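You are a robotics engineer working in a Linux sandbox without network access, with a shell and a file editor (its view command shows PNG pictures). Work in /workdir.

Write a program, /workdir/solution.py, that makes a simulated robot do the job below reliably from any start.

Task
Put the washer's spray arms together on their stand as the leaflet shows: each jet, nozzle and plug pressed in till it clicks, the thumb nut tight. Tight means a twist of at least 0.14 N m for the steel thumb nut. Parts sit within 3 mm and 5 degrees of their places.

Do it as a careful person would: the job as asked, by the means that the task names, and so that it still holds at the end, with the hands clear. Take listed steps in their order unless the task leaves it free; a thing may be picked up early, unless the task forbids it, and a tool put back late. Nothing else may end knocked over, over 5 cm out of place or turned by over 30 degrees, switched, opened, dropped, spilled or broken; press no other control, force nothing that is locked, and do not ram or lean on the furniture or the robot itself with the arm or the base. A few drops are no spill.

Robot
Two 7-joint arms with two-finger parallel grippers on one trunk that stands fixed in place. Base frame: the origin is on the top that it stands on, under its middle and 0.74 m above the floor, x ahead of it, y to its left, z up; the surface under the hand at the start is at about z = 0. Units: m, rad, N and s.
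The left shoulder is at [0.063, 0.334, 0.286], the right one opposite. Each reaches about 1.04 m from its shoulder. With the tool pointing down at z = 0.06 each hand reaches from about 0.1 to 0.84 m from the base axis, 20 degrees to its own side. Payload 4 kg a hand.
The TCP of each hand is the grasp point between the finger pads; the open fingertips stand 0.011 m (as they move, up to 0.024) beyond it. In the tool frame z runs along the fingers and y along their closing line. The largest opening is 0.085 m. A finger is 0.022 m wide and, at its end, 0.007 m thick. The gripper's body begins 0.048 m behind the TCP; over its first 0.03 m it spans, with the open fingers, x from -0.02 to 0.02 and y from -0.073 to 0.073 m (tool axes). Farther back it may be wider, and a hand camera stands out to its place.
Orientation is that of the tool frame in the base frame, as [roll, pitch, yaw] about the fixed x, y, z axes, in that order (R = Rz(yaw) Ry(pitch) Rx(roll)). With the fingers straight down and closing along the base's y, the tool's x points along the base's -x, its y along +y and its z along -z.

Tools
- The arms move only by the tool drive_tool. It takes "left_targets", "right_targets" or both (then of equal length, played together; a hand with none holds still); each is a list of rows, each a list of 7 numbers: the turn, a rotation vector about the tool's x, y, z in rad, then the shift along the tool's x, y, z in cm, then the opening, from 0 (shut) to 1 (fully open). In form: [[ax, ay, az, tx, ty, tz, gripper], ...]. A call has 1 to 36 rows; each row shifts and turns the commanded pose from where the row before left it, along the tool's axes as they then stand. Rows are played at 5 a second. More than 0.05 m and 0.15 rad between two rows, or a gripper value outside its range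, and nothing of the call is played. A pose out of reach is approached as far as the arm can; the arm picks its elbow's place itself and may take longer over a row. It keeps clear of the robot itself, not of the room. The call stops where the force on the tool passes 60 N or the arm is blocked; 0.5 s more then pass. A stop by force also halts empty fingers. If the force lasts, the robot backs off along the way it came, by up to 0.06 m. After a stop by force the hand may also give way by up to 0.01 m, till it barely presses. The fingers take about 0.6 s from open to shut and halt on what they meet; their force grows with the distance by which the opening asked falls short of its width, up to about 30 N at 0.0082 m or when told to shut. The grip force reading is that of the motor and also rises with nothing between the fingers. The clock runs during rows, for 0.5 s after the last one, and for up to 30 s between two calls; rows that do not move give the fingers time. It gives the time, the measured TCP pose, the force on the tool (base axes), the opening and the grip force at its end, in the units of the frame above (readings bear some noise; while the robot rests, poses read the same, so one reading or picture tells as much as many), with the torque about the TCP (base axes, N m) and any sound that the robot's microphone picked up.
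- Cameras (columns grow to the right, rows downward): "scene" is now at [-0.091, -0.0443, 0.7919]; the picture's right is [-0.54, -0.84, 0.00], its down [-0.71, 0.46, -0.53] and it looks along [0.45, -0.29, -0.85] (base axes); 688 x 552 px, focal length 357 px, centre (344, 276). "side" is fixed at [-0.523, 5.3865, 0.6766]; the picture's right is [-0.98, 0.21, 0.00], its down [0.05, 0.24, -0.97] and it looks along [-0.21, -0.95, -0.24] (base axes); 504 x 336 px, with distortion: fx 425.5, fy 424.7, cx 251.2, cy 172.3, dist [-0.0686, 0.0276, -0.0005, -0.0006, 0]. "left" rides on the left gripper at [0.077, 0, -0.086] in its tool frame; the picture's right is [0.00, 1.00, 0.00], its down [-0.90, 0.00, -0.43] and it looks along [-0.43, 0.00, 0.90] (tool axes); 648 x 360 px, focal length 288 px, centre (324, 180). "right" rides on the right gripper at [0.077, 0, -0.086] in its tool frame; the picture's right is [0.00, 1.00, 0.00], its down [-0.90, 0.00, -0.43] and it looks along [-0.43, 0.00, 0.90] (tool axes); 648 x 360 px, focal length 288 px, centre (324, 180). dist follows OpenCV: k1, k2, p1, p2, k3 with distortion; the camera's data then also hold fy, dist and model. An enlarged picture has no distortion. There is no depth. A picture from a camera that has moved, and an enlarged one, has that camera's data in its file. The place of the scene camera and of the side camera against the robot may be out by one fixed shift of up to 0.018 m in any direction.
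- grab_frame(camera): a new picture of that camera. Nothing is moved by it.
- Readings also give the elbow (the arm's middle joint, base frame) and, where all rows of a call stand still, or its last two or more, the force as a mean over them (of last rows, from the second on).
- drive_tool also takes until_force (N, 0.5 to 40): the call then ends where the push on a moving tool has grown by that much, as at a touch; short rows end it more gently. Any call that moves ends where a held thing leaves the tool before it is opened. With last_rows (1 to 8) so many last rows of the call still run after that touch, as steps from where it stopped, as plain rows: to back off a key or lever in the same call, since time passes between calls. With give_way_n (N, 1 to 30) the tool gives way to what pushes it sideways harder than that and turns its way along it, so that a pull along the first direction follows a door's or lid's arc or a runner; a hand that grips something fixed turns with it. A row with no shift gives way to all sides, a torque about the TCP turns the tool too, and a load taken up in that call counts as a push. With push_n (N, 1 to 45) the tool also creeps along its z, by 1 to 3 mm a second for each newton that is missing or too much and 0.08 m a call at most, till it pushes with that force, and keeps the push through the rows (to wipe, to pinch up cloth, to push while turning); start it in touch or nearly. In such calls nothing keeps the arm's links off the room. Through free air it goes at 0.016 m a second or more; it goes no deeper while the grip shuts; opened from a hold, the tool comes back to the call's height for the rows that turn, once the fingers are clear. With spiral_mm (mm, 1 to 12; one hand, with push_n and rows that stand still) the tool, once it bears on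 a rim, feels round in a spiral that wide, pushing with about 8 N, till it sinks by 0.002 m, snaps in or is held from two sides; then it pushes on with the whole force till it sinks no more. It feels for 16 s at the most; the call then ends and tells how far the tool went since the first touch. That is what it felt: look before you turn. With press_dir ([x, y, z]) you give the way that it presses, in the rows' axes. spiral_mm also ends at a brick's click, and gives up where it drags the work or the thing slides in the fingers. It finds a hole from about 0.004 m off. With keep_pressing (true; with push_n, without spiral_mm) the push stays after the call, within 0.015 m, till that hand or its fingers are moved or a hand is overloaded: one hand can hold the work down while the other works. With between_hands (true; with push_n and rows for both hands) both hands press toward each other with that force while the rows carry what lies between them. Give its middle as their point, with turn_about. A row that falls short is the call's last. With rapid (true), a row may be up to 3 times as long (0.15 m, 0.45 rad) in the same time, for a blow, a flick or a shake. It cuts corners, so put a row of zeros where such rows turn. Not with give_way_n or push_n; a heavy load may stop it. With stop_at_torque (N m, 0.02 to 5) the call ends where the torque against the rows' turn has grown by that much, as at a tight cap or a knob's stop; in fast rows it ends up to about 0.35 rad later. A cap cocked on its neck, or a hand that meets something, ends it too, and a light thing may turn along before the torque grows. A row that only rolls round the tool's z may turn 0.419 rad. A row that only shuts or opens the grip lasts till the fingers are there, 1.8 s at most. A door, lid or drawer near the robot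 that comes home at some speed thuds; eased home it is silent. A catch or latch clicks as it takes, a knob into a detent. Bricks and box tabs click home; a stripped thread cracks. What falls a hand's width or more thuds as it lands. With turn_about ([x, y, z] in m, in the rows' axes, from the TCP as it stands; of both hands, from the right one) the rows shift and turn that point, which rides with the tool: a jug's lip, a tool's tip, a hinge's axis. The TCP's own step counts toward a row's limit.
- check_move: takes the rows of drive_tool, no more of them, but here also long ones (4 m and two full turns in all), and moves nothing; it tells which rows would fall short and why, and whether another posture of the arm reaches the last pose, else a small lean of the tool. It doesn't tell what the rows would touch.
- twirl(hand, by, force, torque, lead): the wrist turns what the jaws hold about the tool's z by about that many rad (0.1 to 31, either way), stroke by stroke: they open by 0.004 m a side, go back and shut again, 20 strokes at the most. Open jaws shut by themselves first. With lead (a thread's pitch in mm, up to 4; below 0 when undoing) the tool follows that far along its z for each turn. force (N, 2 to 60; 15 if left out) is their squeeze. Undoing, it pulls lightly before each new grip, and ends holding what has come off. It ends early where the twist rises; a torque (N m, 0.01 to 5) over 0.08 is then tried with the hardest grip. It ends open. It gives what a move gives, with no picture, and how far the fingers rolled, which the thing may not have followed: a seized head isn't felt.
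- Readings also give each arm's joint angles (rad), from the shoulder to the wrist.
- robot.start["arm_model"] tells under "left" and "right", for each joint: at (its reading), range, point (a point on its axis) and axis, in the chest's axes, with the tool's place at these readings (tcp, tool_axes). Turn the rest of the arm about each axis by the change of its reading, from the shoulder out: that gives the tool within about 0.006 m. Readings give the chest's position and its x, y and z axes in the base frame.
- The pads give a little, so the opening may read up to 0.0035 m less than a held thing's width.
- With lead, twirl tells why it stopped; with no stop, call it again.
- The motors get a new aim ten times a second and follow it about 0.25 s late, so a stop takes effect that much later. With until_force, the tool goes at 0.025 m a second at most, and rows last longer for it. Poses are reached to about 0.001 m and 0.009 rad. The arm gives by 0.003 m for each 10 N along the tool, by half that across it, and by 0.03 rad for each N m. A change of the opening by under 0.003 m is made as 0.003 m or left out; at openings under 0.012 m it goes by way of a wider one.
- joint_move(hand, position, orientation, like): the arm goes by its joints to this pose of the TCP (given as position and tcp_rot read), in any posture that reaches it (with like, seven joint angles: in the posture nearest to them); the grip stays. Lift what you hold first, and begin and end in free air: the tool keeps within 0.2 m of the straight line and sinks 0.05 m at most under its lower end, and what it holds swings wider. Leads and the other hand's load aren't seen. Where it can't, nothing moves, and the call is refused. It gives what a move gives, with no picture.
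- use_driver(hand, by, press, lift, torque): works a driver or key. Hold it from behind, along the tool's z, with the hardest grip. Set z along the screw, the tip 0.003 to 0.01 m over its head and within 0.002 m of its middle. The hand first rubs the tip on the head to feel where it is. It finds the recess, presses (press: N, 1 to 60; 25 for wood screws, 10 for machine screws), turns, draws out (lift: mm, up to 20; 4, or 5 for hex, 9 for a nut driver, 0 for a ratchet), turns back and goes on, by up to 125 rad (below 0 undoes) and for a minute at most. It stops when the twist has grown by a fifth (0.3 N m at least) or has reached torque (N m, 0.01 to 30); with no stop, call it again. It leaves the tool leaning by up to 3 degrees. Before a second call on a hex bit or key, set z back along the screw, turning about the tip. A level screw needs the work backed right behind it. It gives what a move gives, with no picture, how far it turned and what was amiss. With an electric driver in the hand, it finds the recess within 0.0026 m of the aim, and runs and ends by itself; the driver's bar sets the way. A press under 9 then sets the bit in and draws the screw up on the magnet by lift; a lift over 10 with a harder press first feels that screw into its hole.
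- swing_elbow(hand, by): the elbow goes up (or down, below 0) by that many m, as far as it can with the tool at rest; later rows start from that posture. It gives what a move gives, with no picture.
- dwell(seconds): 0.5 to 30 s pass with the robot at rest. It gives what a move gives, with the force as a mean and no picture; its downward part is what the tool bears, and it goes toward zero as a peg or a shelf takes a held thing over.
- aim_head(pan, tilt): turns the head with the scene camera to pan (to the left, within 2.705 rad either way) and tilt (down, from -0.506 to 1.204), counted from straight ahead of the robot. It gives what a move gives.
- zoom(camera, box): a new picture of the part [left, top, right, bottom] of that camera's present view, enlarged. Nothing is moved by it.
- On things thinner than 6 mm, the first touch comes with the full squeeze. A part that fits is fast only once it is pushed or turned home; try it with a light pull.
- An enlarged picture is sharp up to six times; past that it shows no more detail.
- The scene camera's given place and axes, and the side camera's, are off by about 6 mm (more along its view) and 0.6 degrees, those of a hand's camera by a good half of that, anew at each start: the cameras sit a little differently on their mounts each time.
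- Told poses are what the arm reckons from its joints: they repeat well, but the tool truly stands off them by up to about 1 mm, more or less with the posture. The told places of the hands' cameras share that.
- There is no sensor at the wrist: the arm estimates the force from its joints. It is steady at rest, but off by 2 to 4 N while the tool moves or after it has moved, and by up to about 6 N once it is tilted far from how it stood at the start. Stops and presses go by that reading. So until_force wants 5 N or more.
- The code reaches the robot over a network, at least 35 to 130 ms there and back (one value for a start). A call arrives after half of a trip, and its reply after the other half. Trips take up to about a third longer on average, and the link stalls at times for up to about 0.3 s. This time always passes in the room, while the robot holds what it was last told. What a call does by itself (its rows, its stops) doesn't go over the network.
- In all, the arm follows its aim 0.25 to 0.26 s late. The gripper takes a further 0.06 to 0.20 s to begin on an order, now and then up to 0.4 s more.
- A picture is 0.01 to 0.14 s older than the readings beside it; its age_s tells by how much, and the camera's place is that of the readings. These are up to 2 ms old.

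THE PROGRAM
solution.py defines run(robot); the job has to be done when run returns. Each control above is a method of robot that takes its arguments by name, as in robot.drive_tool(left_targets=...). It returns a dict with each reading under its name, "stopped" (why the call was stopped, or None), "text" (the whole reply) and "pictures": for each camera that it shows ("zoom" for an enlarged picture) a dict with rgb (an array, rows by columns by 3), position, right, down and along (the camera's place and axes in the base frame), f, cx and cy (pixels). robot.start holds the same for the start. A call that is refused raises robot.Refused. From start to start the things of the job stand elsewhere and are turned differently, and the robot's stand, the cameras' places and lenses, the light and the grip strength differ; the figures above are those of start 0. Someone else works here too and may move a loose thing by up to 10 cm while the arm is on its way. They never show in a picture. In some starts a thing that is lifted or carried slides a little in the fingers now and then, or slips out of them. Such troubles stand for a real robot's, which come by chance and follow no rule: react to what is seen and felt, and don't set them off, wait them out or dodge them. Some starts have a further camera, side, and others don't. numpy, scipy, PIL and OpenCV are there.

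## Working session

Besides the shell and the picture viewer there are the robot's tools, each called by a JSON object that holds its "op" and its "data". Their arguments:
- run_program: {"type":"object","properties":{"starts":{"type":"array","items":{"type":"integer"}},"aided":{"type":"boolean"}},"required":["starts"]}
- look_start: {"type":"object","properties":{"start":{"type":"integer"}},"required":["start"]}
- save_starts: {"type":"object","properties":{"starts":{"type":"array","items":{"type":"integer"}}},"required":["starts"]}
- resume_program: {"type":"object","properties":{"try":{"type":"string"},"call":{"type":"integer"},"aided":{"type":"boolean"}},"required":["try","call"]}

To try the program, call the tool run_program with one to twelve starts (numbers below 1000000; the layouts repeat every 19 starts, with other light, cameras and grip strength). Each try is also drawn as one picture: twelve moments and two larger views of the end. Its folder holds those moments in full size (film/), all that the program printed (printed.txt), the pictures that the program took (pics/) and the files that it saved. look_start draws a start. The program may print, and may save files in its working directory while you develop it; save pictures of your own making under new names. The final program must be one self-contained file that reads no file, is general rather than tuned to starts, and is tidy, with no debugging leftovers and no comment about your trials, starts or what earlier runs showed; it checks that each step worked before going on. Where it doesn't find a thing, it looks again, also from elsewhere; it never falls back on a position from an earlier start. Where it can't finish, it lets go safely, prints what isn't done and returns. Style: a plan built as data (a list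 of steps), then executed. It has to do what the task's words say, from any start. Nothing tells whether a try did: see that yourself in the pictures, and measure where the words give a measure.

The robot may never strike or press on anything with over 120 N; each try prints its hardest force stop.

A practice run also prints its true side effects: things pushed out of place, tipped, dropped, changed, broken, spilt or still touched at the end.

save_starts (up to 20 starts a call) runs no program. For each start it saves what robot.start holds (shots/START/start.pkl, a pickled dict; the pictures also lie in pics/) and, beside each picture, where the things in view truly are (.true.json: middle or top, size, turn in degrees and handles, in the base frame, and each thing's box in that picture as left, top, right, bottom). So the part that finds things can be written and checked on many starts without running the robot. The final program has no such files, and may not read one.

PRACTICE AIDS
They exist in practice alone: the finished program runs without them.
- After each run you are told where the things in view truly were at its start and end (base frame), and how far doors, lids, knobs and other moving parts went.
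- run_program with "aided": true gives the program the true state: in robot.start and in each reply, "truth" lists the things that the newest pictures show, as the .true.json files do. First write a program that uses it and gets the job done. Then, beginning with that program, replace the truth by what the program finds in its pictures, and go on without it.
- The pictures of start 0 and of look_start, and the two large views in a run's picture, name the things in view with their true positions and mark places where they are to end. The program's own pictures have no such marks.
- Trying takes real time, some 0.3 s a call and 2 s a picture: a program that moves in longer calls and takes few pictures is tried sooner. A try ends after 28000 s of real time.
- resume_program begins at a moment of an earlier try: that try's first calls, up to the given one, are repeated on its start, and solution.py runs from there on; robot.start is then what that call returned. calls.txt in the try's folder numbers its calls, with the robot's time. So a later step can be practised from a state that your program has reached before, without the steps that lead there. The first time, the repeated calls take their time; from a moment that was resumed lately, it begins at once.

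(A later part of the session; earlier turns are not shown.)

```bash
cd /workdir && cat src/60_arm.py src/70_scout.py
```

```text
# ---------------------------------------------------------------- one arm

FRAME = np.array([648.0, 360.0])
FOCAL_LENGTH = 288.0


class Setback(Exception):
    """A step did not work this time."""


class Refusal(Setback):
    """The robot did not take a call."""


class Arm:
    """One arm with its hand and camera: plans its ways, drives it and keeps its readings."""

    post = None  # the pose in which the arm holds the work down for the other one

    def __init__(self, robot, side, readings):
        self.robot, self.side, self.readings = robot, side, readings
        chest = Pose(readings["chest position"], np.transpose(readings["chest axes"]))
        self.chain = Chain(readings["arm_model"][side], chest)
        self.foot = drum(Pose((*self.chain.points[0][:2], 0.0)), 0.052, 0.0, self.chain.shoulder[2] + 0.06, 0.006)
        self.mount, self.is_calibrated = CAMERA_MOUNT, False
        self.aim, self.drift = self.measured(), np.zeros(3)
        self.grip = self.opening = self.width
        self.held = None
        self.clicks = 0
        self.bench = self.other = self.home = None
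        self.note_camera(readings["pictures"].get(side))

    # readings

    def reading(self, name):
        return self.readings[f"{self.side}_{name}"]

    def measured(self):
        return Pose(self.reading("position"), Rotation.from_euler("xyz", self.reading("tcp_rot")).as_matrix())

    @property
    def pose(self):
        """Where the tool is, in the frame in which the pictures are measured."""
        return self.aim.shifted(self.drift)

    @property
    def joints(self):
        return np.array(self.reading("joint angles"))

    @property
    def width(self):
        return self.reading("gripper_width")

    @property
    def force(self):
        return np.array(self.reading("force"))

    def call(self, control, **arguments):
        try:
            reply = getattr(self.robot, control)(**arguments)
        except self.robot.Refused as refusal:
            raise Refusal(f"{control} was refused: {refusal}") from refusal
        self.readings.update((key, value) for key, value in reply.items() if key != "pictures")
        self.clicks += bool(re.search("heard:.*(snap|click)", reply["text"]))
        return reply

    # pictures

    def note_camera(self, picture):
        """The tool's pose as a picture's camera tells it, which is steadier than the tool's own reading."""
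        if picture is None:
            return None
        tool = told_pose(picture) * CAMERA_MOUNT.inverse()
        if np.linalg.norm(tool.p - self.aim.p) < 0.005:
            self.drift = tool.p - self.aim.p
        return tool

    def picture(self, box):
        return self.call("zoom", camera=self.side, box=[float(edge) for edge in box])["pictures"]["zoom"]

    def calibrate(self):
        """Find the camera's true place on the hand from the finger pads, wide open and half open."""
        pictures = []
        for opening, box in ((WIDEST, (130, 190, 518, 360)), (0.04, (216, 185, 432, 305))):
            self.set_grip(opening)
            pictures.append((self.picture(box), self.width))
        mount, support = camera_mount(pictures)
        if support > 0.75:
            self.mount, self.is_calibrated = mount, True

    def screen(self):
        """What the robot and its load hide from this hand's camera."""
        hand = finger_solids(self.width) + palm_solids(self.width) + (self.held.solids() if self.held else [])
        return Solids(moved(hand, self.pose) + self.link_solids() + [self.foot, self.other.foot] + self.other.body())

    def look(self, box):
        picture = self.picture(box)
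        return View(picture, self.note_camera(picture) * self.mount, self.screen())

    def frame_pixels(self, pose, points):
        """Where points show in the camera's whole picture with the tool at a pose."""
        local = (pose * self.mount).into(points)
        return FRAME / 2 + FOCAL_LENGTH * local[:, :2] / np.maximum(local[:, 2:], 1e-3)

    def look_at(self, points, border):
        """An enlarged view of the points and of a border round them."""
        points = np.reshape(points, (-1, 3))
        around = (points[:, None] + border * np.vstack([self.pose.R.T, -self.pose.R.T])).reshape(-1, 3)
        pixels = np.clip(self.frame_pixels(self.pose, around), 0.0, FRAME)
        size = FRAME * np.clip((np.ptp(pixels, axis=0) / FRAME).max(), 1 / 6, 1.0)
        corner = np.clip((pixels.min(0) + pixels.max(0) - size) / 2, 0.0, FRAME - size)
        return self.look((*corner, *(corner + size)))

    # room

    def link_solids(self, pose=None):
        """The arm's links as they stand, or as they would with the tool at a pose."""
        links = self.chain.links(self.joints if pose is None else self.chain.posture(pose))[1]
        return [rod(a - 0.03 * unit(b - a), b + 0.03 * unit(b - a), radius) for a, b, radius in links]

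    def body(self, pose=None, opening=None):
        """The hand and the links as they stand, or as they would at a pose and an opening."""
        opening = self.width if opening is None else opening
        hand = finger_solids(opening) + palm_solids(opening) + wrist_solids()
        return moved(hand, pose or self.pose) + self.link_solids(pose)

    def resting_body(self):
        """The hand and the links as they stand while the other arm works."""
        return self.body(self.post or self.home)

    def obstacles(self, other_body, extra=()):
        """What the hand, and what the arm's links, have to keep off."""
        shared = self.bench.solids() + list(extra) + [self.other.foot] + moved(other_body, Pose(), 0.015)
        return Solids(shared + [self.foot]), Solids(shared)

    def router(self, extra=()):
        return Router(self.chain, self.opening, self.held, *self.obstacles(self.other.body(), extra))

    def ease(self, pose, solids):
        """How far the joints are from their ends at a pose, in rad; below zero where the arm cannot take it."""
        joints = self.chain.posture(pose)
        slack = self.chain.slack(joints)
        if slack > 0 and solids.clearance(*link_balls(self.chain.links(joints)[1])) < 0.012:
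            return -1.0
        return slack

    # motion

    def rows(self, poses):
        rows, last = [], self.pose
        for pose in poses:
            step = last.inverse() * pose
            rows.append([float(x) for x in (*turn_of(step.R), *(100 * step.p), min(1.0, self.grip / WIDEST))])
            last = pose
        return rows

    def drive(self, poses, **options):
        """Play poses as rows. Tells why the arm stopped short, or None."""
        for first in range(0, len(poses), 36):
            some = poses[first:first + 36]
            reply = self.call("drive_tool", **{f"{self.side}_targets": self.rows(some)}, **options)
            self.aim = some[-1].shifted(-self.drift)
            stopped = reply["stopped"] or ("out of reach" if "out of reach" in reply["text"] else None)
            if stopped:
                self.resume()
                return stopped
        return None

    def resume(self):
        """Take up the tool's pose after a call that ended somewhere else than its rows."""
        measured = self.measured()
        self.aim = Pose(measured.p, measured.R if self.aim.apart(measured)[1] > 0.012 else self.aim.R)

    def move(self, poses):
        stopped = self.drive(poses)
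        if stopped:
            raise Setback(f"the {self.side} arm was stopped: {stopped}")

    def slide(self, goal, step=0.045):
        self.move(straight(self.pose, goal, step))

    def feel(self, goal, force, step=0.004):
        """Go straight to a goal, or as far as to a touch. Tells how far short of the goal the tool is."""
        self.drive(straight(self.pose, goal, step), until_force=force)
        return float(np.linalg.norm(self.measured().p + self.drift - goal.p))

    def bear_down(self, point, course, steering):
        """Push a point of the tool down step by step, and yield how far it has sunk and the force that it meets.
        `course` tells from the way gone under load, and from the load, how far aside the point is to be; what the arm
        yields sideways is made up for, and `steering` is the share of a miss that each step corrects."""
        start, origin, rest = self.pose, self.measured().out(point), self.force[2]
        give, trim = self.chain.give(self.joints, point)[:, 2], np.zeros(3)
        down = touch = 0.0
        while down < 0.06:
            gone, load = self.measured().out(point) - origin, max(self.force[2] - rest, 0.0)
            yield -gone[2], load
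            touch = gone[2] if load < 2 else touch
            aside = course(touch - gone[2], load)
            trim = np.clip(trim + steering * (aside - gone) * (load > 2), -0.003, 0.003)
            down += 0.001 + 1.5 * give[2] * (load > 1.5)
            self.slide(start.shifted((aside + trim - give * load) * LEVEL - down * UP))

    @contextlib.contextmanager
    def under_load(self):
        """While the arm yields to a load, take the tool to be where it is measured, not where it is told to be."""
        aim, drift = self.aim, self.drift
        self.aim = Pose(self.measured().p, aim.R)
        try:
            yield
        finally:
            self.aim, self.drift = aim, drift

        self.grip = opening
        self.move([self.pose])
        self.opening = max(self.width, opening)

    def lift(self, way):
        """Lift a part that has just been taken; where something overhangs it, draw it out first."""
        router, start = self.router(), self.pose.raised(0.002)

        def gaps(pose):
            return router.for_hand.distances(pose.out(self.held.points)).min(0)

        def is_free(out, margin):
            poses = straight(start, out, 0.006) + straight(out, out.shifted(2 * way), 0.006)
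            least = np.minimum(gaps(start) - 0.001, margin)
            return (all(router.gap(pose) > -0.001 and np.all(gaps(pose) > least) for pose in poses)
                    and self.ease(out, router.for_links) > 0.03)

        outs = [start.shifted(length * heading(angle)) for length in (0.015, 0.03, 0.05) for angle in YAWS[::2]]
        out = next((out for margin in (0.004, -0.001) for out in [start] + outs if is_free(out, margin)), start)
        if out is not start:
            self.move([start] + straight(start, out, 0.008))
        self.slide(self.pose.shifted(way), 0.015)

    def swing(self, way):
        """Go by the joints from stop to stop, in shorter legs where one is refused. Tells whether the tool arrived."""
        stops = way[::-1]
        while stops:
            pose, joints = stops.pop()
            aim = pose.shifted(-self.drift)
            try:
                reply = self.call("joint_move", hand=self.side, position=aim.p.tolist(), like=joints.tolist(),
                                  orientation=Rotation.from_matrix(aim.R).as_euler("xyz").tolist())
            except Refusal:
                if np.abs(joints - self.joints).max() < 0.6:
                    return False
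                halfway = (joints + self.joints) / 2
                stops += [(pose, joints), (self.chain.forward(halfway)[0], halfway)]
                continue
            self.aim = aim
            if reply["stopped"]:
                self.resume()
                raise Setback(f"the {self.side} arm was stopped: {reply['stopped']}")
        return True

    def route(self, router, goal):
        """Go to a goal straight or by the joints. Tells whether there was a way."""
        if router.is_straight(self.joints, self.pose, goal):
            self.slide(goal)
            return True
        start, ways = self.aim, itertools.islice(router.ways(self.joints, self.pose, goal), 4)
        return any(self.aim is start and self.swing(way) for way in ways)

    def travel(self, goal, opening=None, extra=()):
        """Go to a goal by a safe way, with the fingers at `opening`. False if there is no such way."""
        if opening is not None and self.opening > opening:
            self.set_grip(opening)
        router, steps_left = self.router(extra), 4
        while not self.route(router, goal):
            step = router.step_back(self.joints, self.pose) if steps_left else None
            if step is None:
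                return False
            self.slide(step)
            steps_left -= 1
        if opening is not None and self.grip < opening:
            self.set_grip(opening)
        return True

    def can_slide(self, goal):
        reply = self.call("check_move", **{f"{self.side}_targets": self.rows(straight(self.pose, goal))})
        return "fall short" not in reply["text"]

    def take_bench(self, bench):
        """Note the bench, and choose a home: a high pose beside the work, as far out as the walls allow."""
        self.bench, shoulder, furniture = bench, self.chain.shoulder, Solids(bench.furniture())
        for bearing in math.copysign(1, shoulder[1]) * np.linspace(1.3, -0.2, 7):
            self.home = Pose(shoulder + 0.29 * heading(bearing), tool_axes(bearing)).at_height(0.39)
            if hand_gap(self.home, WIDEST, furniture) > 0.025:
                break

    @property
    def is_parked(self):
        return self.post is not None or self.pose.is_near(self.home, 0.02, 0.2)

    def park(self):
        return self.is_parked or self.travel(self.home)

    def take_turn(self):
        """Have the other arm make room."""
        if not (self.other.park() or (self.park() and self.other.park())):
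            raise Setback(f"the {self.other.side} arm finds no way out of the work")
# ---------------------------------------------------------------- looking round

SURVEY_BOXES = ((0, 0, 396, 220), (252, 0, 648, 220))


class Scout:
    """Takes the hands' cameras over the bench, and notes what they show."""

    def __init__(self, bench, arms):
        self.bench, self.arms = bench, arms
        self.leaflet_merit = 0.1

    def outlooks(self, arms, points, height, twist):
        """Poses in which a camera looks down from a height, each with its arm and the points that it would show."""
        pitch = height / 3.6
        targets = np.unique(np.round(points[:, :2] / pitch), axis=0) * pitch
        fixed = self.bench.furniture() + [arm.foot for arm in self.arms]
        for arm in arms:
            for_hand, for_links = arm.obstacles(arm.other.resting_body())
            for target, yaw in itertools.product(targets, twist + np.arange(8) * math.pi / 4):
                axes = tool_axes(yaw, 0.27)
                pose = Pose((*(target - 0.06 * height * heading(yaw)[:2]), height) - axes @ CAMERA_MOUNT.p, axes)
                if arm.ease(pose, for_links) > 0.3 and hand_gap(pose, arm.opening, for_hand) > 0.02:
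                    eye, (u, v) = pose.out(CAMERA_MOUNT.p), arm.frame_pixels(pose, points).T
                    shown = (np.abs(u - FRAME[0] / 2) < 260) & (v > 22) & (v < 198)
                    if shown.any():
                        shown[shown] = ~Solids(fixed + arm.link_solids(pose)).hide(eye, points[shown], 0.012)
                        yield arm, pose, shown

    def views_of(self, points, height, twist=0.0, least=0.008, arms=None):
        """Go from outlook to outlook, the most telling first, till the points are seen; yields the views of each."""
        outlooks, unseen = list(self.outlooks(arms or self.arms, points, height, twist)), np.ones(len(points), bool)

        def worth(outlook):
            arm, pose, shown = outlook
            distance, angle = arm.pose.apart(pose)
            return np.sum(shown & unseen) / (1 + 0.4 * distance + 0.08 * angle + 0.3 * (not arm.other.is_parked))

        while outlooks:
            outlooks.sort(key=worth)
            arm, pose, shown = outlooks.pop()
            if np.sum(shown & unseen) <= least * len(points):
                return
            arm.take_turn()
            if not arm.travel(pose):
                outlooks = [o for o in outlooks if o[0] is not arm or not o[1].is_near(pose, 0.15, 0.4)]
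                continue
            if not arm.is_calibrated and not arm.held:
                arm.calibrate()
            if arm.is_calibrated:
                unseen &= ~shown
                yield [arm.look(box) for box in SURVEY_BOXES]

    def area(self, low=WORK_AREA[0], high=WORK_AREA[1], cell=0.04):
        """Points spread over a part of the work place, but for those under the furniture."""
        points = self.bench.stand.out(Chart(np.add(low, cell / 2), high, cell).points(0.01).reshape(-1, 3))
        solids = Solids(self.bench.furniture() + [arm.foot for arm in self.arms])
        return points[(solids.distances(points).min(0) > 0) & self.bench.holds(points)]

    def place_stand(self):
        """Measure the stand with a hand's camera. Tells whether that worked."""
        bench = self.bench
        for twist in (0.0, 0.4):
            for views in self.views_of(self.area(-PLATE_HALF, PLATE_HALF), 0.43, twist):
                starts = scan(STAND, [bench.stand], views, (0.036, 0.036, 0), 0.003, count=3)
                stand = best_fit(STAND, starts, views, freedom((0.01, 0.01, 0.0002), (0.0003, 0.0003, 0.03)))
                if stand.support > 0.3 and stand.seen > 0.6:
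                    bench.stand = flat_pose(*stand.pose.p[:2], stand.pose.yaw)
                    return True
        return False

    def place_leaflet(self, views):
        """Measure the leaflet again, if these views show it better than any before."""
        bench = self.bench
        result = best_fit(LEAFLET, [bench.stand * bench.leaflet], views,
                          freedom((0.005, 0.005, 0.0003), (0.001, 0.002, 0.015)), reaches=(10, 6, 4, 3, 2))
        if result.support > 0.65 and result.support * result.seen > self.leaflet_merit:
            behind, self.leaflet_merit = bench.stand.inverse() * result.pose, result.support * result.seen
            bench.leaflet = flat_pose(*behind.p[:2], behind.yaw)

    def take_in(self, views, focus=None):
        for view in views:
            Survey(view, self.bench).take_in(focus)

    def survey(self, wanted):
        """Look over the work place; its rim only if parts are still missing."""
        for low, high in ((WORK_AREA[0] + 0.09, WORK_AREA[1] - 0.11), WORK_AREA):
            for views in self.views_of(self.area(low, high), 0.45, least=0.025):
                self.place_leaflet(views)
                self.take_in(views)
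            if all(len(self.bench.of_kind(kind)) >= wanted.count(kind) for kind in wanted):
                return

    def calibrate(self):
        """See to it that the camera of each arm is calibrated, over the bench."""
        for arm in self.arms:
            if not arm.is_calibrated:
                self.take_in(next(self.views_of(self.area(), 0.36, arms=[arm]), []))

    def search(self, kind, count=1, near=None):
        """Look round a place, or else everywhere, from other sides and closer by, till so many loose parts of a kind
        are known."""
        rounds = [(self.area(), 0.42, 0.4), (self.area(cell=0.03), 0.28, 0.0), (self.area(cell=0.03), 0.33, 0.4)]
        if near is not None:
            middle = self.bench.stand.into(near)[:2]
            rounds = [(self.area(middle - 0.14, middle + 0.14, 0.02), 0.36, 0.0)]
        for points, height, twist in rounds:
            for views in self.views_of(points, height, twist):
                self.take_in(views)
                if len(self.bench.of_kind(kind)) >= count:
                    return
```

```bash
cd /workdir && cat src/80_fitter.py
```

```text
# ---------------------------------------------------------------- handling the parts

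TOUCH, PRESS, HOLD_DOWN = 8.0, 26.0, 5.0
CATCH = 2000.0  # what a peg's catch resists with, in N for each m of depth
NUT_TORQUE, NUT_PITCH = 0.25, 1.25
HOME = 0.0035  # how high over its seat a picture may show a part that is home


class Fitter:
    """Takes parts, lays them down, and fits them."""

    def __init__(self, bench, arms, scout):
        self.bench, self.arms, self.scout = bench, arms, scout
        self.shunned = []
        self.placed = None
        self.clicks_before = self.misses = 0
        self.has_searched = False

    def planner(self, extra=()):
        return Planner(self.bench, self.arms, self.shunned, list(extra) + solids_of(filter(None, [self.placed])))

    @property
    def holder(self):
        return next((arm for arm in self.arms if arm.held), None)

    def arrive(self, move, opening):
        """Go to a move's hover; a move to which there is no way is shunned from then on."""
        arrived = move.arm.travel(move.hover, opening, solids_of(filter(None, [self.placed])))
        arrived = arrived and (move.brace is None or self.hold_down(move)) and move.arm.can_slide(move.pose)
        if not arrived:
            self.shunned += [move] * 3
        return arrived

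    def approach(self, move, opening=None):
        move.arm.take_turn()
        return self.arrive(move, opening)

    def reach(self, choose, what):
        """Go to the hover of the best move to which there is a way."""
        for _ in range(8):
            move = choose()
            if move is None:
                break
            if self.approach(move, None if move.arm.held else move.opening):
                return move
        raise Setback(f"there is no way to {what}")

    def hold_down(self, move):
        """Have the other hand bear on the work for a move whose arm is at its hover. Tells whether it does."""
        helper = move.arm.other
        if helper.post:
            return True
        touches = itertools.islice(self.planner().bracings(move), 5)
        touch = next((touch for touch in touches if self.arrive(touch, 0.0)), None)
        if touch is None:
            return False
        helper.post = touch.pose
        helper.move([touch.pose.raised(0.004), touch.pose.raised(0.002)])
        for sunk, load in helper.bear_down(touch.pose.into(move.brace), lambda gone, load: np.zeros(3), 0.0):
            if load > HOLD_DOWN or sunk > 0.009:
                break
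        if load <= HOLD_DOWN:
            raise Setback("the spray arm is not felt where it is to be held down")
        return True

    def let_up(self):
        """Lift the hand that holds the work down."""
        for arm in self.arms:
            if arm.post:
                above, arm.post = arm.post.raised(0.024), None
                arm.slide(above, 0.015)

    # taking and laying down

    def fetch(self, choose, what):
        """Go to the part that `choose` names, look at it closely, and take it once the picture bears it out;
        one that is partly hidden from close by counts as borne out once a second look round has shown it there."""
        bench, fresh, refound, looker = self.bench, [], [], None
        for _ in range(10):
            move = choose()
            if move is None:
                break
            arm, thing, before = move.arm, move.thing, list(bench.loose)
            is_confirmed = thing in fresh and arm is looker and arm.pose.is_near(move.hover, 0.02, 0.45)
            if not self.approach(move, move.opening):
                continue
            if not is_confirmed:
                self.scout.take_in([arm.look_at(thing.points, 0.03)], None if thing in refound else thing)
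            elif move.grasp:
                return self.grip(move)
            else:
                self.sweep(move)
            fresh, looker = [one for one in bench.loose if one not in before] + refound, arm
            count = sum(one.kind is thing.kind for one in before)
            if len(bench.of_kind(thing.kind)) < count:
                self.scout.search(thing.kind, count, thing.middle)
                refound = [one for one in bench.loose if np.linalg.norm(one.middle - thing.middle) < 0.005]
                self.shunned += [move] * len(refound)
        raise Setback(f"there is no way to take {what}")

    def sweep(self, move):
        arm = move.arm
        if arm.feel(move.pose, TOUCH) > 0.004:
            self.give_up(move, f"the fingers met something by the {move.thing.kind.name}")
        self.bench.loose.remove(move.thing)
        arm.feel(move.pose.shifted(move.way), TOUCH)
        arm.slide(move.pose, 0.015)
        arm.slide(move.hover)

    def grip(self, move):
        arm, name = move.arm, move.thing.kind.name
        if arm.feel(move.pose, TOUCH) > 0.004:
            self.give_up(move, f"the fingers met something by the {name}")
        arm.set_grip(0.0)
        if not -0.0045 < arm.width - move.grasp.width < 0.003:
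            arm.set_grip(move.opening)
            self.give_up(move, f"the fingers did not close on the {name}")
        arm.held, arm.opening, self.has_searched = held_by(move), move.grasp.width, False
        self.bench.loose.remove(move.thing)
        arm.lift(0.03 * unit(move.hover.p - move.pose.p))
        return arm

    def give_up(self, move, reason):
        self.shunned.append(move)
        move.arm.slide(move.hover)
        raise Setback(reason)

    def lay_down(self, arm, berths):
        """Lay the held part down at a berth; a little aslant, if it has so swivelled that there is no other way."""
        def choose():
            planner, holds = self.planner(), (swivelled(arm.held, arm.opening, pitch) for pitch in (0.0, 0.3, -0.3))
            moves = (planner.best(planner.layings(arm, held, arm.opening, berths, arm.pose)) for held in holds)
            return next(filter(None, moves), None)

        move = self.reach(choose, f"lay down the {arm.held.kind.name}")
        arm.feel(move.pose, TOUCH)
        arm.held = None
        self.bench.loose.append(move.thing)
        arm.set_grip(move.opening)
        arm.slide(move.hover)

    def take(self, seat):
        """Get a part for a seat into a hand that can fit it; by way of the table where it lies awkwardly.
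        One that has fallen on a spray arm comes first."""
        bench, kind = self.bench, seat.kind

        @functools.lru_cache(maxsize=1)
        def berths():
            return self.planner().berths(seat, self.holder.pose.p if self.holder else bench.of_kind(kind)[0].middle)

        def best_for(things):
            planner = self.planner()
            direct = planner.direct_pick(things, seat)
            least = min((cost for cost in planner.seat_costs.values() if cost is not None), default=0.0)
            if not things or direct and direct.cost < least + (4.0 if kind.form == "bar" else 2.6):
                return direct
            return (planner.shifting_pick(things, berths()) or direct) if direct else planner.way_out(things, berths())

        def choose():
            on_stand = [thing for thing in bench.of_kind(kind) if thing.foot > FLANGE_TOP]
            return best_for(on_stand) or best_for(bench.of_kind(kind))

        for _ in range(4):
            if not self.has_searched and choose() is None:
                self.has_searched = True
                self.scout.search(kind, len(bench.of_kind(kind)) + 1)
            if not bench.of_kind(kind):
                raise Setback(f"no {kind.name} is to be seen")
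            arm, planner = self.fetch(choose, f"the {kind.name}"), self.planner()
            if planner.best(planner.seatings(arm, arm.held, arm.opening, seat)):
                return arm
            self.lay_down(arm, berths())
        raise Setback(f"the {kind.name} cannot be held so that it fits")

    # fitting

    def sight(self, arm, seat, screen=()):
        """Take a picture of the held part and its seat, and note how the part lies in the fingers.
        Gives the view and the seat's pose in it, which is None unless both showed well."""
        mouth = seat.pose.p + UP * (0.0 if seat.kind.form == "peg" else seat_hover(seat) - 0.04)
        view = arm.look_at(np.vstack([arm.pose.out(arm.held.points), mouth]), 0.009)
        hold = measure_hold(arm, view, screen)
        if hold.support > 0.3:
            arm.held = Thing(seat.kind, hold.pose)
        view.screen = arm.screen()
        shown = measure_seat(self.bench, view, seat)
        if seat.kind.form == "peg":
            rim = measure_hole(self.bench, view, Thing(seat.kind, arm.pose * arm.held.pose), shown.pose)
            shown = rim if rim.support > 0.7 and rim.seen > 0.12 else shown
        return view, shown.pose if hold.support > 0.3 and shown.support > 0.25 else None

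    def line_up(self, arm, seat):
        """Bring the held part over its seat, till a picture of both shows it there. Gives the move that is left."""
        kind, error, shown = seat.kind, Pose(), None
        for _ in range(8):
            planner = self.planner()
            move = planner.best(planner.seatings(arm, arm.held, arm.opening, seat))
            if move is None:
                break
            move = move._replace(pose=error * move.pose, hover=error * move.hover)
            is_lined_up = shown and arm.pose.is_near(move.hover, 0.002, 0.02 if kind.form == "bar" else 0.05)
            if not self.approach(move):
                continue
            if is_lined_up:
                return move
            shown = self.sight(arm, seat)[1]
            if shown:
                turned = about_z(wrap(shown.yaw - seat.pose.yaw) * (kind.form == "bar"))
                error = Pose(shown.p, turned) * Pose(-seat.pose.p)
            else:
                self.shunned.append(move)
        raise Setback(f"the {kind.name} could not be lined up")

    def push_course(self, seat, depth, straighten=0.0):
        """Where the head of a peg that is `depth` in its hole has to go sideways under a push: onto the hole's axis,
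        and outward as the wash arm tips over its saddle."""
        outward = (seat.pose.p - self.bench.stand.p) * LEVEL
        distance, _, saddle_height = np.array(SADDLES[0][:3]) / 1000
        lever, height = np.linalg.norm(outward) - distance - SADDLE_HALF, seat.pose.p[2] + 0.019 - saddle_height

        def course(gone, load):
            dip = gone - max(min(load / CATCH, 0.7 * seat.kind.stem) - depth, 0.0) - 0.0004
            tilt = np.clip(dip / lever, 0.0, 0.09) if lever > 0.015 else 0.0
            return straighten * min(load / 6, 1.0) + tilt * height * unit(outward)

        return course

    def sound(self, arm, seat):
        """With the held peg's tip resting on the spray arm, a picture leaves no doubt about its distance.
        Gives the tool's pose that has the tip in the hole's mouth, or None."""
        with arm.under_load():
            view, shown = self.sight(arm, seat)
            tool = arm.pose
        if shown is None:
            return None
        tip = (tool * arm.held.pose).out((0.0, 0.0, -seat.kind.stem))
        on_arm = view.on_plane(view.pixels(tip), shown.p[2])
        arm.held = Thing(seat.kind, arm.held.pose.shifted(tool.R.T @ (on_arm - tip)))
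        return tool.shifted(shown.p - on_arm) if np.linalg.norm(shown.p - on_arm) < 0.008 else None

    def insert(self, arm, move, seat):
        """Set the held peg down on its hole's rim to find the way in, and push it in till it sticks.
        Gives its height over the seat, or None."""
        kind, gap = seat.kind, 0.0015
        mouth = move.hover.shifted(0.0035 * unit(move.hover.R[:, 1] * LEVEL) - HOVER_GAP * UP)
        for attempt in range(4):
            arm.move([arm.pose.at_height(mouth.p[2] + gap + 0.002), mouth.raised(gap + 0.002), mouth.raised(gap)])
            for sunk, load in arm.bear_down(arm.held.middle, self.push_course(seat, 0.0), 0.0):
                is_on_rim = load > 3.5 and sunk - gap < (0.0005 if attempt else 0.004)
                if is_on_rim or load > 11.5 or sunk - gap > 0.009 or self.clicks > self.clicks_before:
                    break
            if not is_on_rim:
                is_stuck = sunk - gap > 0.002 and self.is_stuck(arm, seat)
                return max(kind.stem + gap - sunk, kind.stem - load / CATCH) if is_stuck else None
            mouth = self.sound(arm, seat)
            if mouth is None:
                break
        return None

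    def is_stuck(self, arm, seat):
        """Tell from a picture whether the held peg stands upright in its hole."""
        with arm.under_load():
            shown = self.sight(arm, seat, solids_of(self.bench.fitted))[1]
            peg = arm.pose * arm.held.pose
        return shown is not None and peg.R[2, 2] > 0.98 and np.linalg.norm((peg.p - shown.p) * LEVEL) < 0.004

    def thread(self, arm, move, seat):
        """Lower the held part on the spindle, till it is so low that it may be let go. Gives its height, or None."""
        kind = seat.kind
        for offset in (0.0, 0.0016, -0.0016):
            aside = offset * heading(yaw_and_lean(move.pose)[0])
            arm.slide(arm.pose.at_height(move.hover.p[2] - 0.012))
            arm.slide(move.hover.shifted(aside - 0.015 * UP))
            for _ in range(1 if kind is NUT else 2):
                arm.feel(move.pose.shifted(aside * (kind is NUT)), TOUCH, 0.002 if kind is NUT else 0.005)
                height = seat_hover(seat) + arm.measured().p[2] + arm.drift[2] - move.hover.p[2]
                if height < (0.0065 if kind.form == "bar" else 0.0098 if kind is NUT else 0.0115):
                    return height
        return None

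    def put(self, arm, seat):
        """Leave the held part in its hole or on the spindle."""
        kind, self.clicks_before = seat.kind, self.clicks
        move = self.line_up(arm, seat)
        height = (self.insert if kind.form == "peg" else self.thread)(arm, move, seat)
        if height is None:
            arm.slide(arm.pose.at_height(move.hover.p[2]))
            self.shunned.append(move)
            raise Setback(f"the {kind.name} does not go in")
        self.placed, arm.held = Thing(kind, seat.pose.raised(max(height, 0.0))), None
        arm.set_grip(move.opening)
        arm.slide(arm.pose.at_height(move.hover.p[2] + 0.012 * (kind.form == "peg")))

    def gauge(self, arm, seat):
        """Look at the placed part; gives its pose as it shows, the seat's, and how high it stands over its seat.
        It counts as lost once it has not shown from three sides."""
        kind = seat.kind
        most = kind.stem + 0.002 if kind.form == "peg" else 0.016
        view = arm.look_at(np.vstack([seat.points, seat.points + most * UP]), 0.018)
        result, shown, height = measure_seated(self.bench, view, seat, most)
        if result.support * min(1.0, result.seen / 0.3) > 0.35:
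            self.placed, self.misses = Thing(kind, seat.pose.raised(max(height, 0.0))), 0
            return result.pose, shown, height
        toppled = kind.form == "peg" and measure_toppled(view, seat)
        if toppled and toppled.support > 0.45:
            self.pull_out(Thing(kind, toppled.pose), seat)
            raise Setback(f"the {kind.name} has keeled over")
        self.shunned += [Move(0.0, arm, Pose(arm.pose.p, about_z(angle) @ arm.pose.R).raised(-0.015), None, 0.0)
                         for angle in np.linspace(-0.5, 0.5, 7)]
        self.misses += 1
        if self.misses == 3:
            self.placed, self.misses, self.shunned = None, 0, []
            self.let_up()
            self.scout.search(kind, len(self.bench.of_kind(kind)) + 1, seat.pose.p)
        raise Setback(f"the {kind.name} does not show in its place")

    def pull_out(self, thing, seat):
        """Take back a part that sits askew in its hole or on the spindle."""
        self.placed = None
        self.bench.loose.append(thing)
        berths = self.planner().berths(seat, seat.pose.p)
        self.grip(self.reach(lambda: self.planner().shifting_pick([thing], berths), f"take out the {thing.kind.name}"))

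    def press(self, seat):
        """Press the placed peg with the shut fingers till it clicks; where it binds, rock it under the load.
        Tells whether it has clicked and feels home."""
        def choose():
            planner = self.planner()
            return planner.best(planner.presses(self.placed, seat))

        move, crown = self.reach(choose, f"press the {seat.kind.name}"), (0.0, 0.0, seat.kind.height)
        arm, planned, has_clicked = move.arm, self.placed.pose.out(crown), self.clicks > self.clicks_before
        peg, shown, height = self.gauge(arm, seat)
        straighten = np.clip((shown.p - peg.out(crown)) * LEVEL, -0.002, 0.002)
        touch = move.pose.shifted(peg.out(crown) - planned).raised(-0.002)
        arm.move([touch.raised(0.005), touch.raised(0.003)])
        course = self.push_course(seat, seat.kind.stem - height, straighten)
        tip = move.pose.into(planned + 0.002 * UP)
        for sunk, load in arm.bear_down(tip, course, 0.6):
            is_done = load > 7 if has_clicked else self.clicks > self.clicks_before
            if is_done or load > PRESS or sunk > height + 0.013:
                break
        pressed = arm.pose
        for radius in (0.0015, 0.003, 0.0045):
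            if self.clicks == self.clicks_before and load > PRESS:
                arm.move([pressed.shifted(radius * heading(angle)) for angle in YAWS[::2]] + [pressed])
        felt = arm.measured().out(tip)[2] + arm.drift[2] - shown.out(crown)[2]
        arm.slide(touch.raised(0.026), 0.015)
        return self.clicks > self.clicks_before and felt < 0.0025

    def twirl(self, arm, place, by):
        """Turn the nut for some strokes, with the tool set upright at a place."""
        arm.slide(Pose(place, tool_axes(yaw_and_lean(arm.pose)[0])), 0.015)
        reply = arm.call("twirl", hand=arm.side, by=by, force=20.0, torque=NUT_TORQUE * (1 if by > 0 else 3),
                         lead=math.copysign(NUT_PITCH, by))
        arm.resume()
        arm.grip = arm.opening = arm.width
        return reply

    def tighten(self, seat):
        """Turn the placed nut till it goes no further under the torque. Tells whether it is then home."""
        move = self.reach(lambda: self.planner().best(self.planner().turnings(seat)), "turn the thumb nut")
        arm, is_tight = move.arm, False
        place = move.pose.p + (self.gauge(arm, seat)[1].p - seat.pose.p) * LEVEL
        for _ in range(8):
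            reply = self.twirl(arm, place, 31.0)
            is_tight = "torque asked" in (reply["stopped"] or "") and reply.get("fingers rolled", 0.0) < 1.5
            if is_tight:
                break
        arm.slide(arm.pose.at_height(move.hover.p[2]))
        if self.gauge(arm, seat)[-1] < HOME:
            return is_tight
        self.undo(arm, place, seat)
        return False

    def undo(self, arm, place, seat):
        """Turn back a nut that has stuck on its way down, and take it off."""
        for _ in range(4):
            self.twirl(arm, place + 0.004 * UP, -31.0)
            if arm.width < 2 * NUT.radius + 0.003:
                self.placed, arm.grip = None, 0.0
                arm.held = Thing(NUT, Pose((0.0, 0.0, fingertip(arm.width)), TOOL_DOWN))
                break
        arm.slide(arm.pose.at_height(place[2] + 0.04), 0.015)

    def check(self, seat, arm):
        """Tell from a picture whether the placed part is home on the spindle; if not, take it back."""
        arm = arm or self.reach(lambda: self.planner().best(self.planner().viewings(seat)), f"see the {seat.kind.name}").arm
        pose, _, height = self.gauge(arm, seat)
        if height > HOME:
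            self.pull_out(Thing(seat.kind, pose), seat)
        return height <= HOME

    @property
    def clicks(self):
        return sum(arm.clicks for arm in self.arms)

    def fit_part(self, seat):
        kind, arm = seat.kind, None
        self.recover(seat, is_due=True)
        try:
            if self.placed is None:
                arm = self.take(seat)
                self.put(arm, seat)
            is_home = self.press(seat) if kind.form == "peg" else self.tighten(seat) if kind is NUT else self.check(seat, arm)
        finally:
            self.let_up()
        if not is_home:
            raise Setback(f"the {kind.name} is not home")
        self.placed, self.shunned = None, []
        self.bench.fitted.append(seat)

    def recover(self, seat, is_due=False):
        """Empty the hands after a setback. A part that was due and was lost by its seat may have dropped onto it."""
        arm = self.holder
        if arm is None:
            return
        part = Thing(arm.held.kind, arm.pose * arm.held.pose)
        arm.set_grip(0.0)
        if arm.width > 0.003:
            is_on_spindle = np.linalg.norm((part.pose.p - self.bench.stand.p) * LEVEL) < 0.012
            arm.slide(arm.pose.raised(max(0.015, (SPINDLE_TOP + 0.02 - part.foot) * is_on_spindle)), 0.015)
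            self.lay_down(arm, self.planner().berths(Thing(part.kind, seat.pose), part.middle))
            return
        print(f"the {part.kind.name} has slipped from the fingers")
        arm.held, arm.opening = None, 0.0
        if is_due and np.linalg.norm((part.pose.p - seat.pose.p) * LEVEL) < 0.012:
            self.placed = seat
        else:
            self.scout.search(part.kind, len(self.bench.of_kind(part.kind)) + 1, part.middle)

    def let_go(self, seat):
        """Empty the hands for good: at a berth, or else on whatever lies below."""
        try:
            self.recover(seat)
        except Setback:
            arm = self.holder
            if arm is not None:
                arm.feel(arm.pose.at_height(0.0), TOUCH)
                arm.held = None
                arm.set_grip(arm.opening + 0.01)
                arm.slide(arm.pose.raised(0.04))

    def free(self, seat, future):
        """Move away the parts for a seat that the solids yet to come would shut in."""
        def shut_in():
            return self.planner(future).shut_in(seat.kind)

        self.recover(seat)
        for _ in self.bench.of_kind(seat.kind):
            if shut_in():
                berths = self.planner(future).berths(seat, shut_in()[0].middle)
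                arm = self.fetch(lambda: self.planner().way_out(shut_in(), berths), f"the {seat.kind.name}")
                self.lay_down(arm, berths)
```

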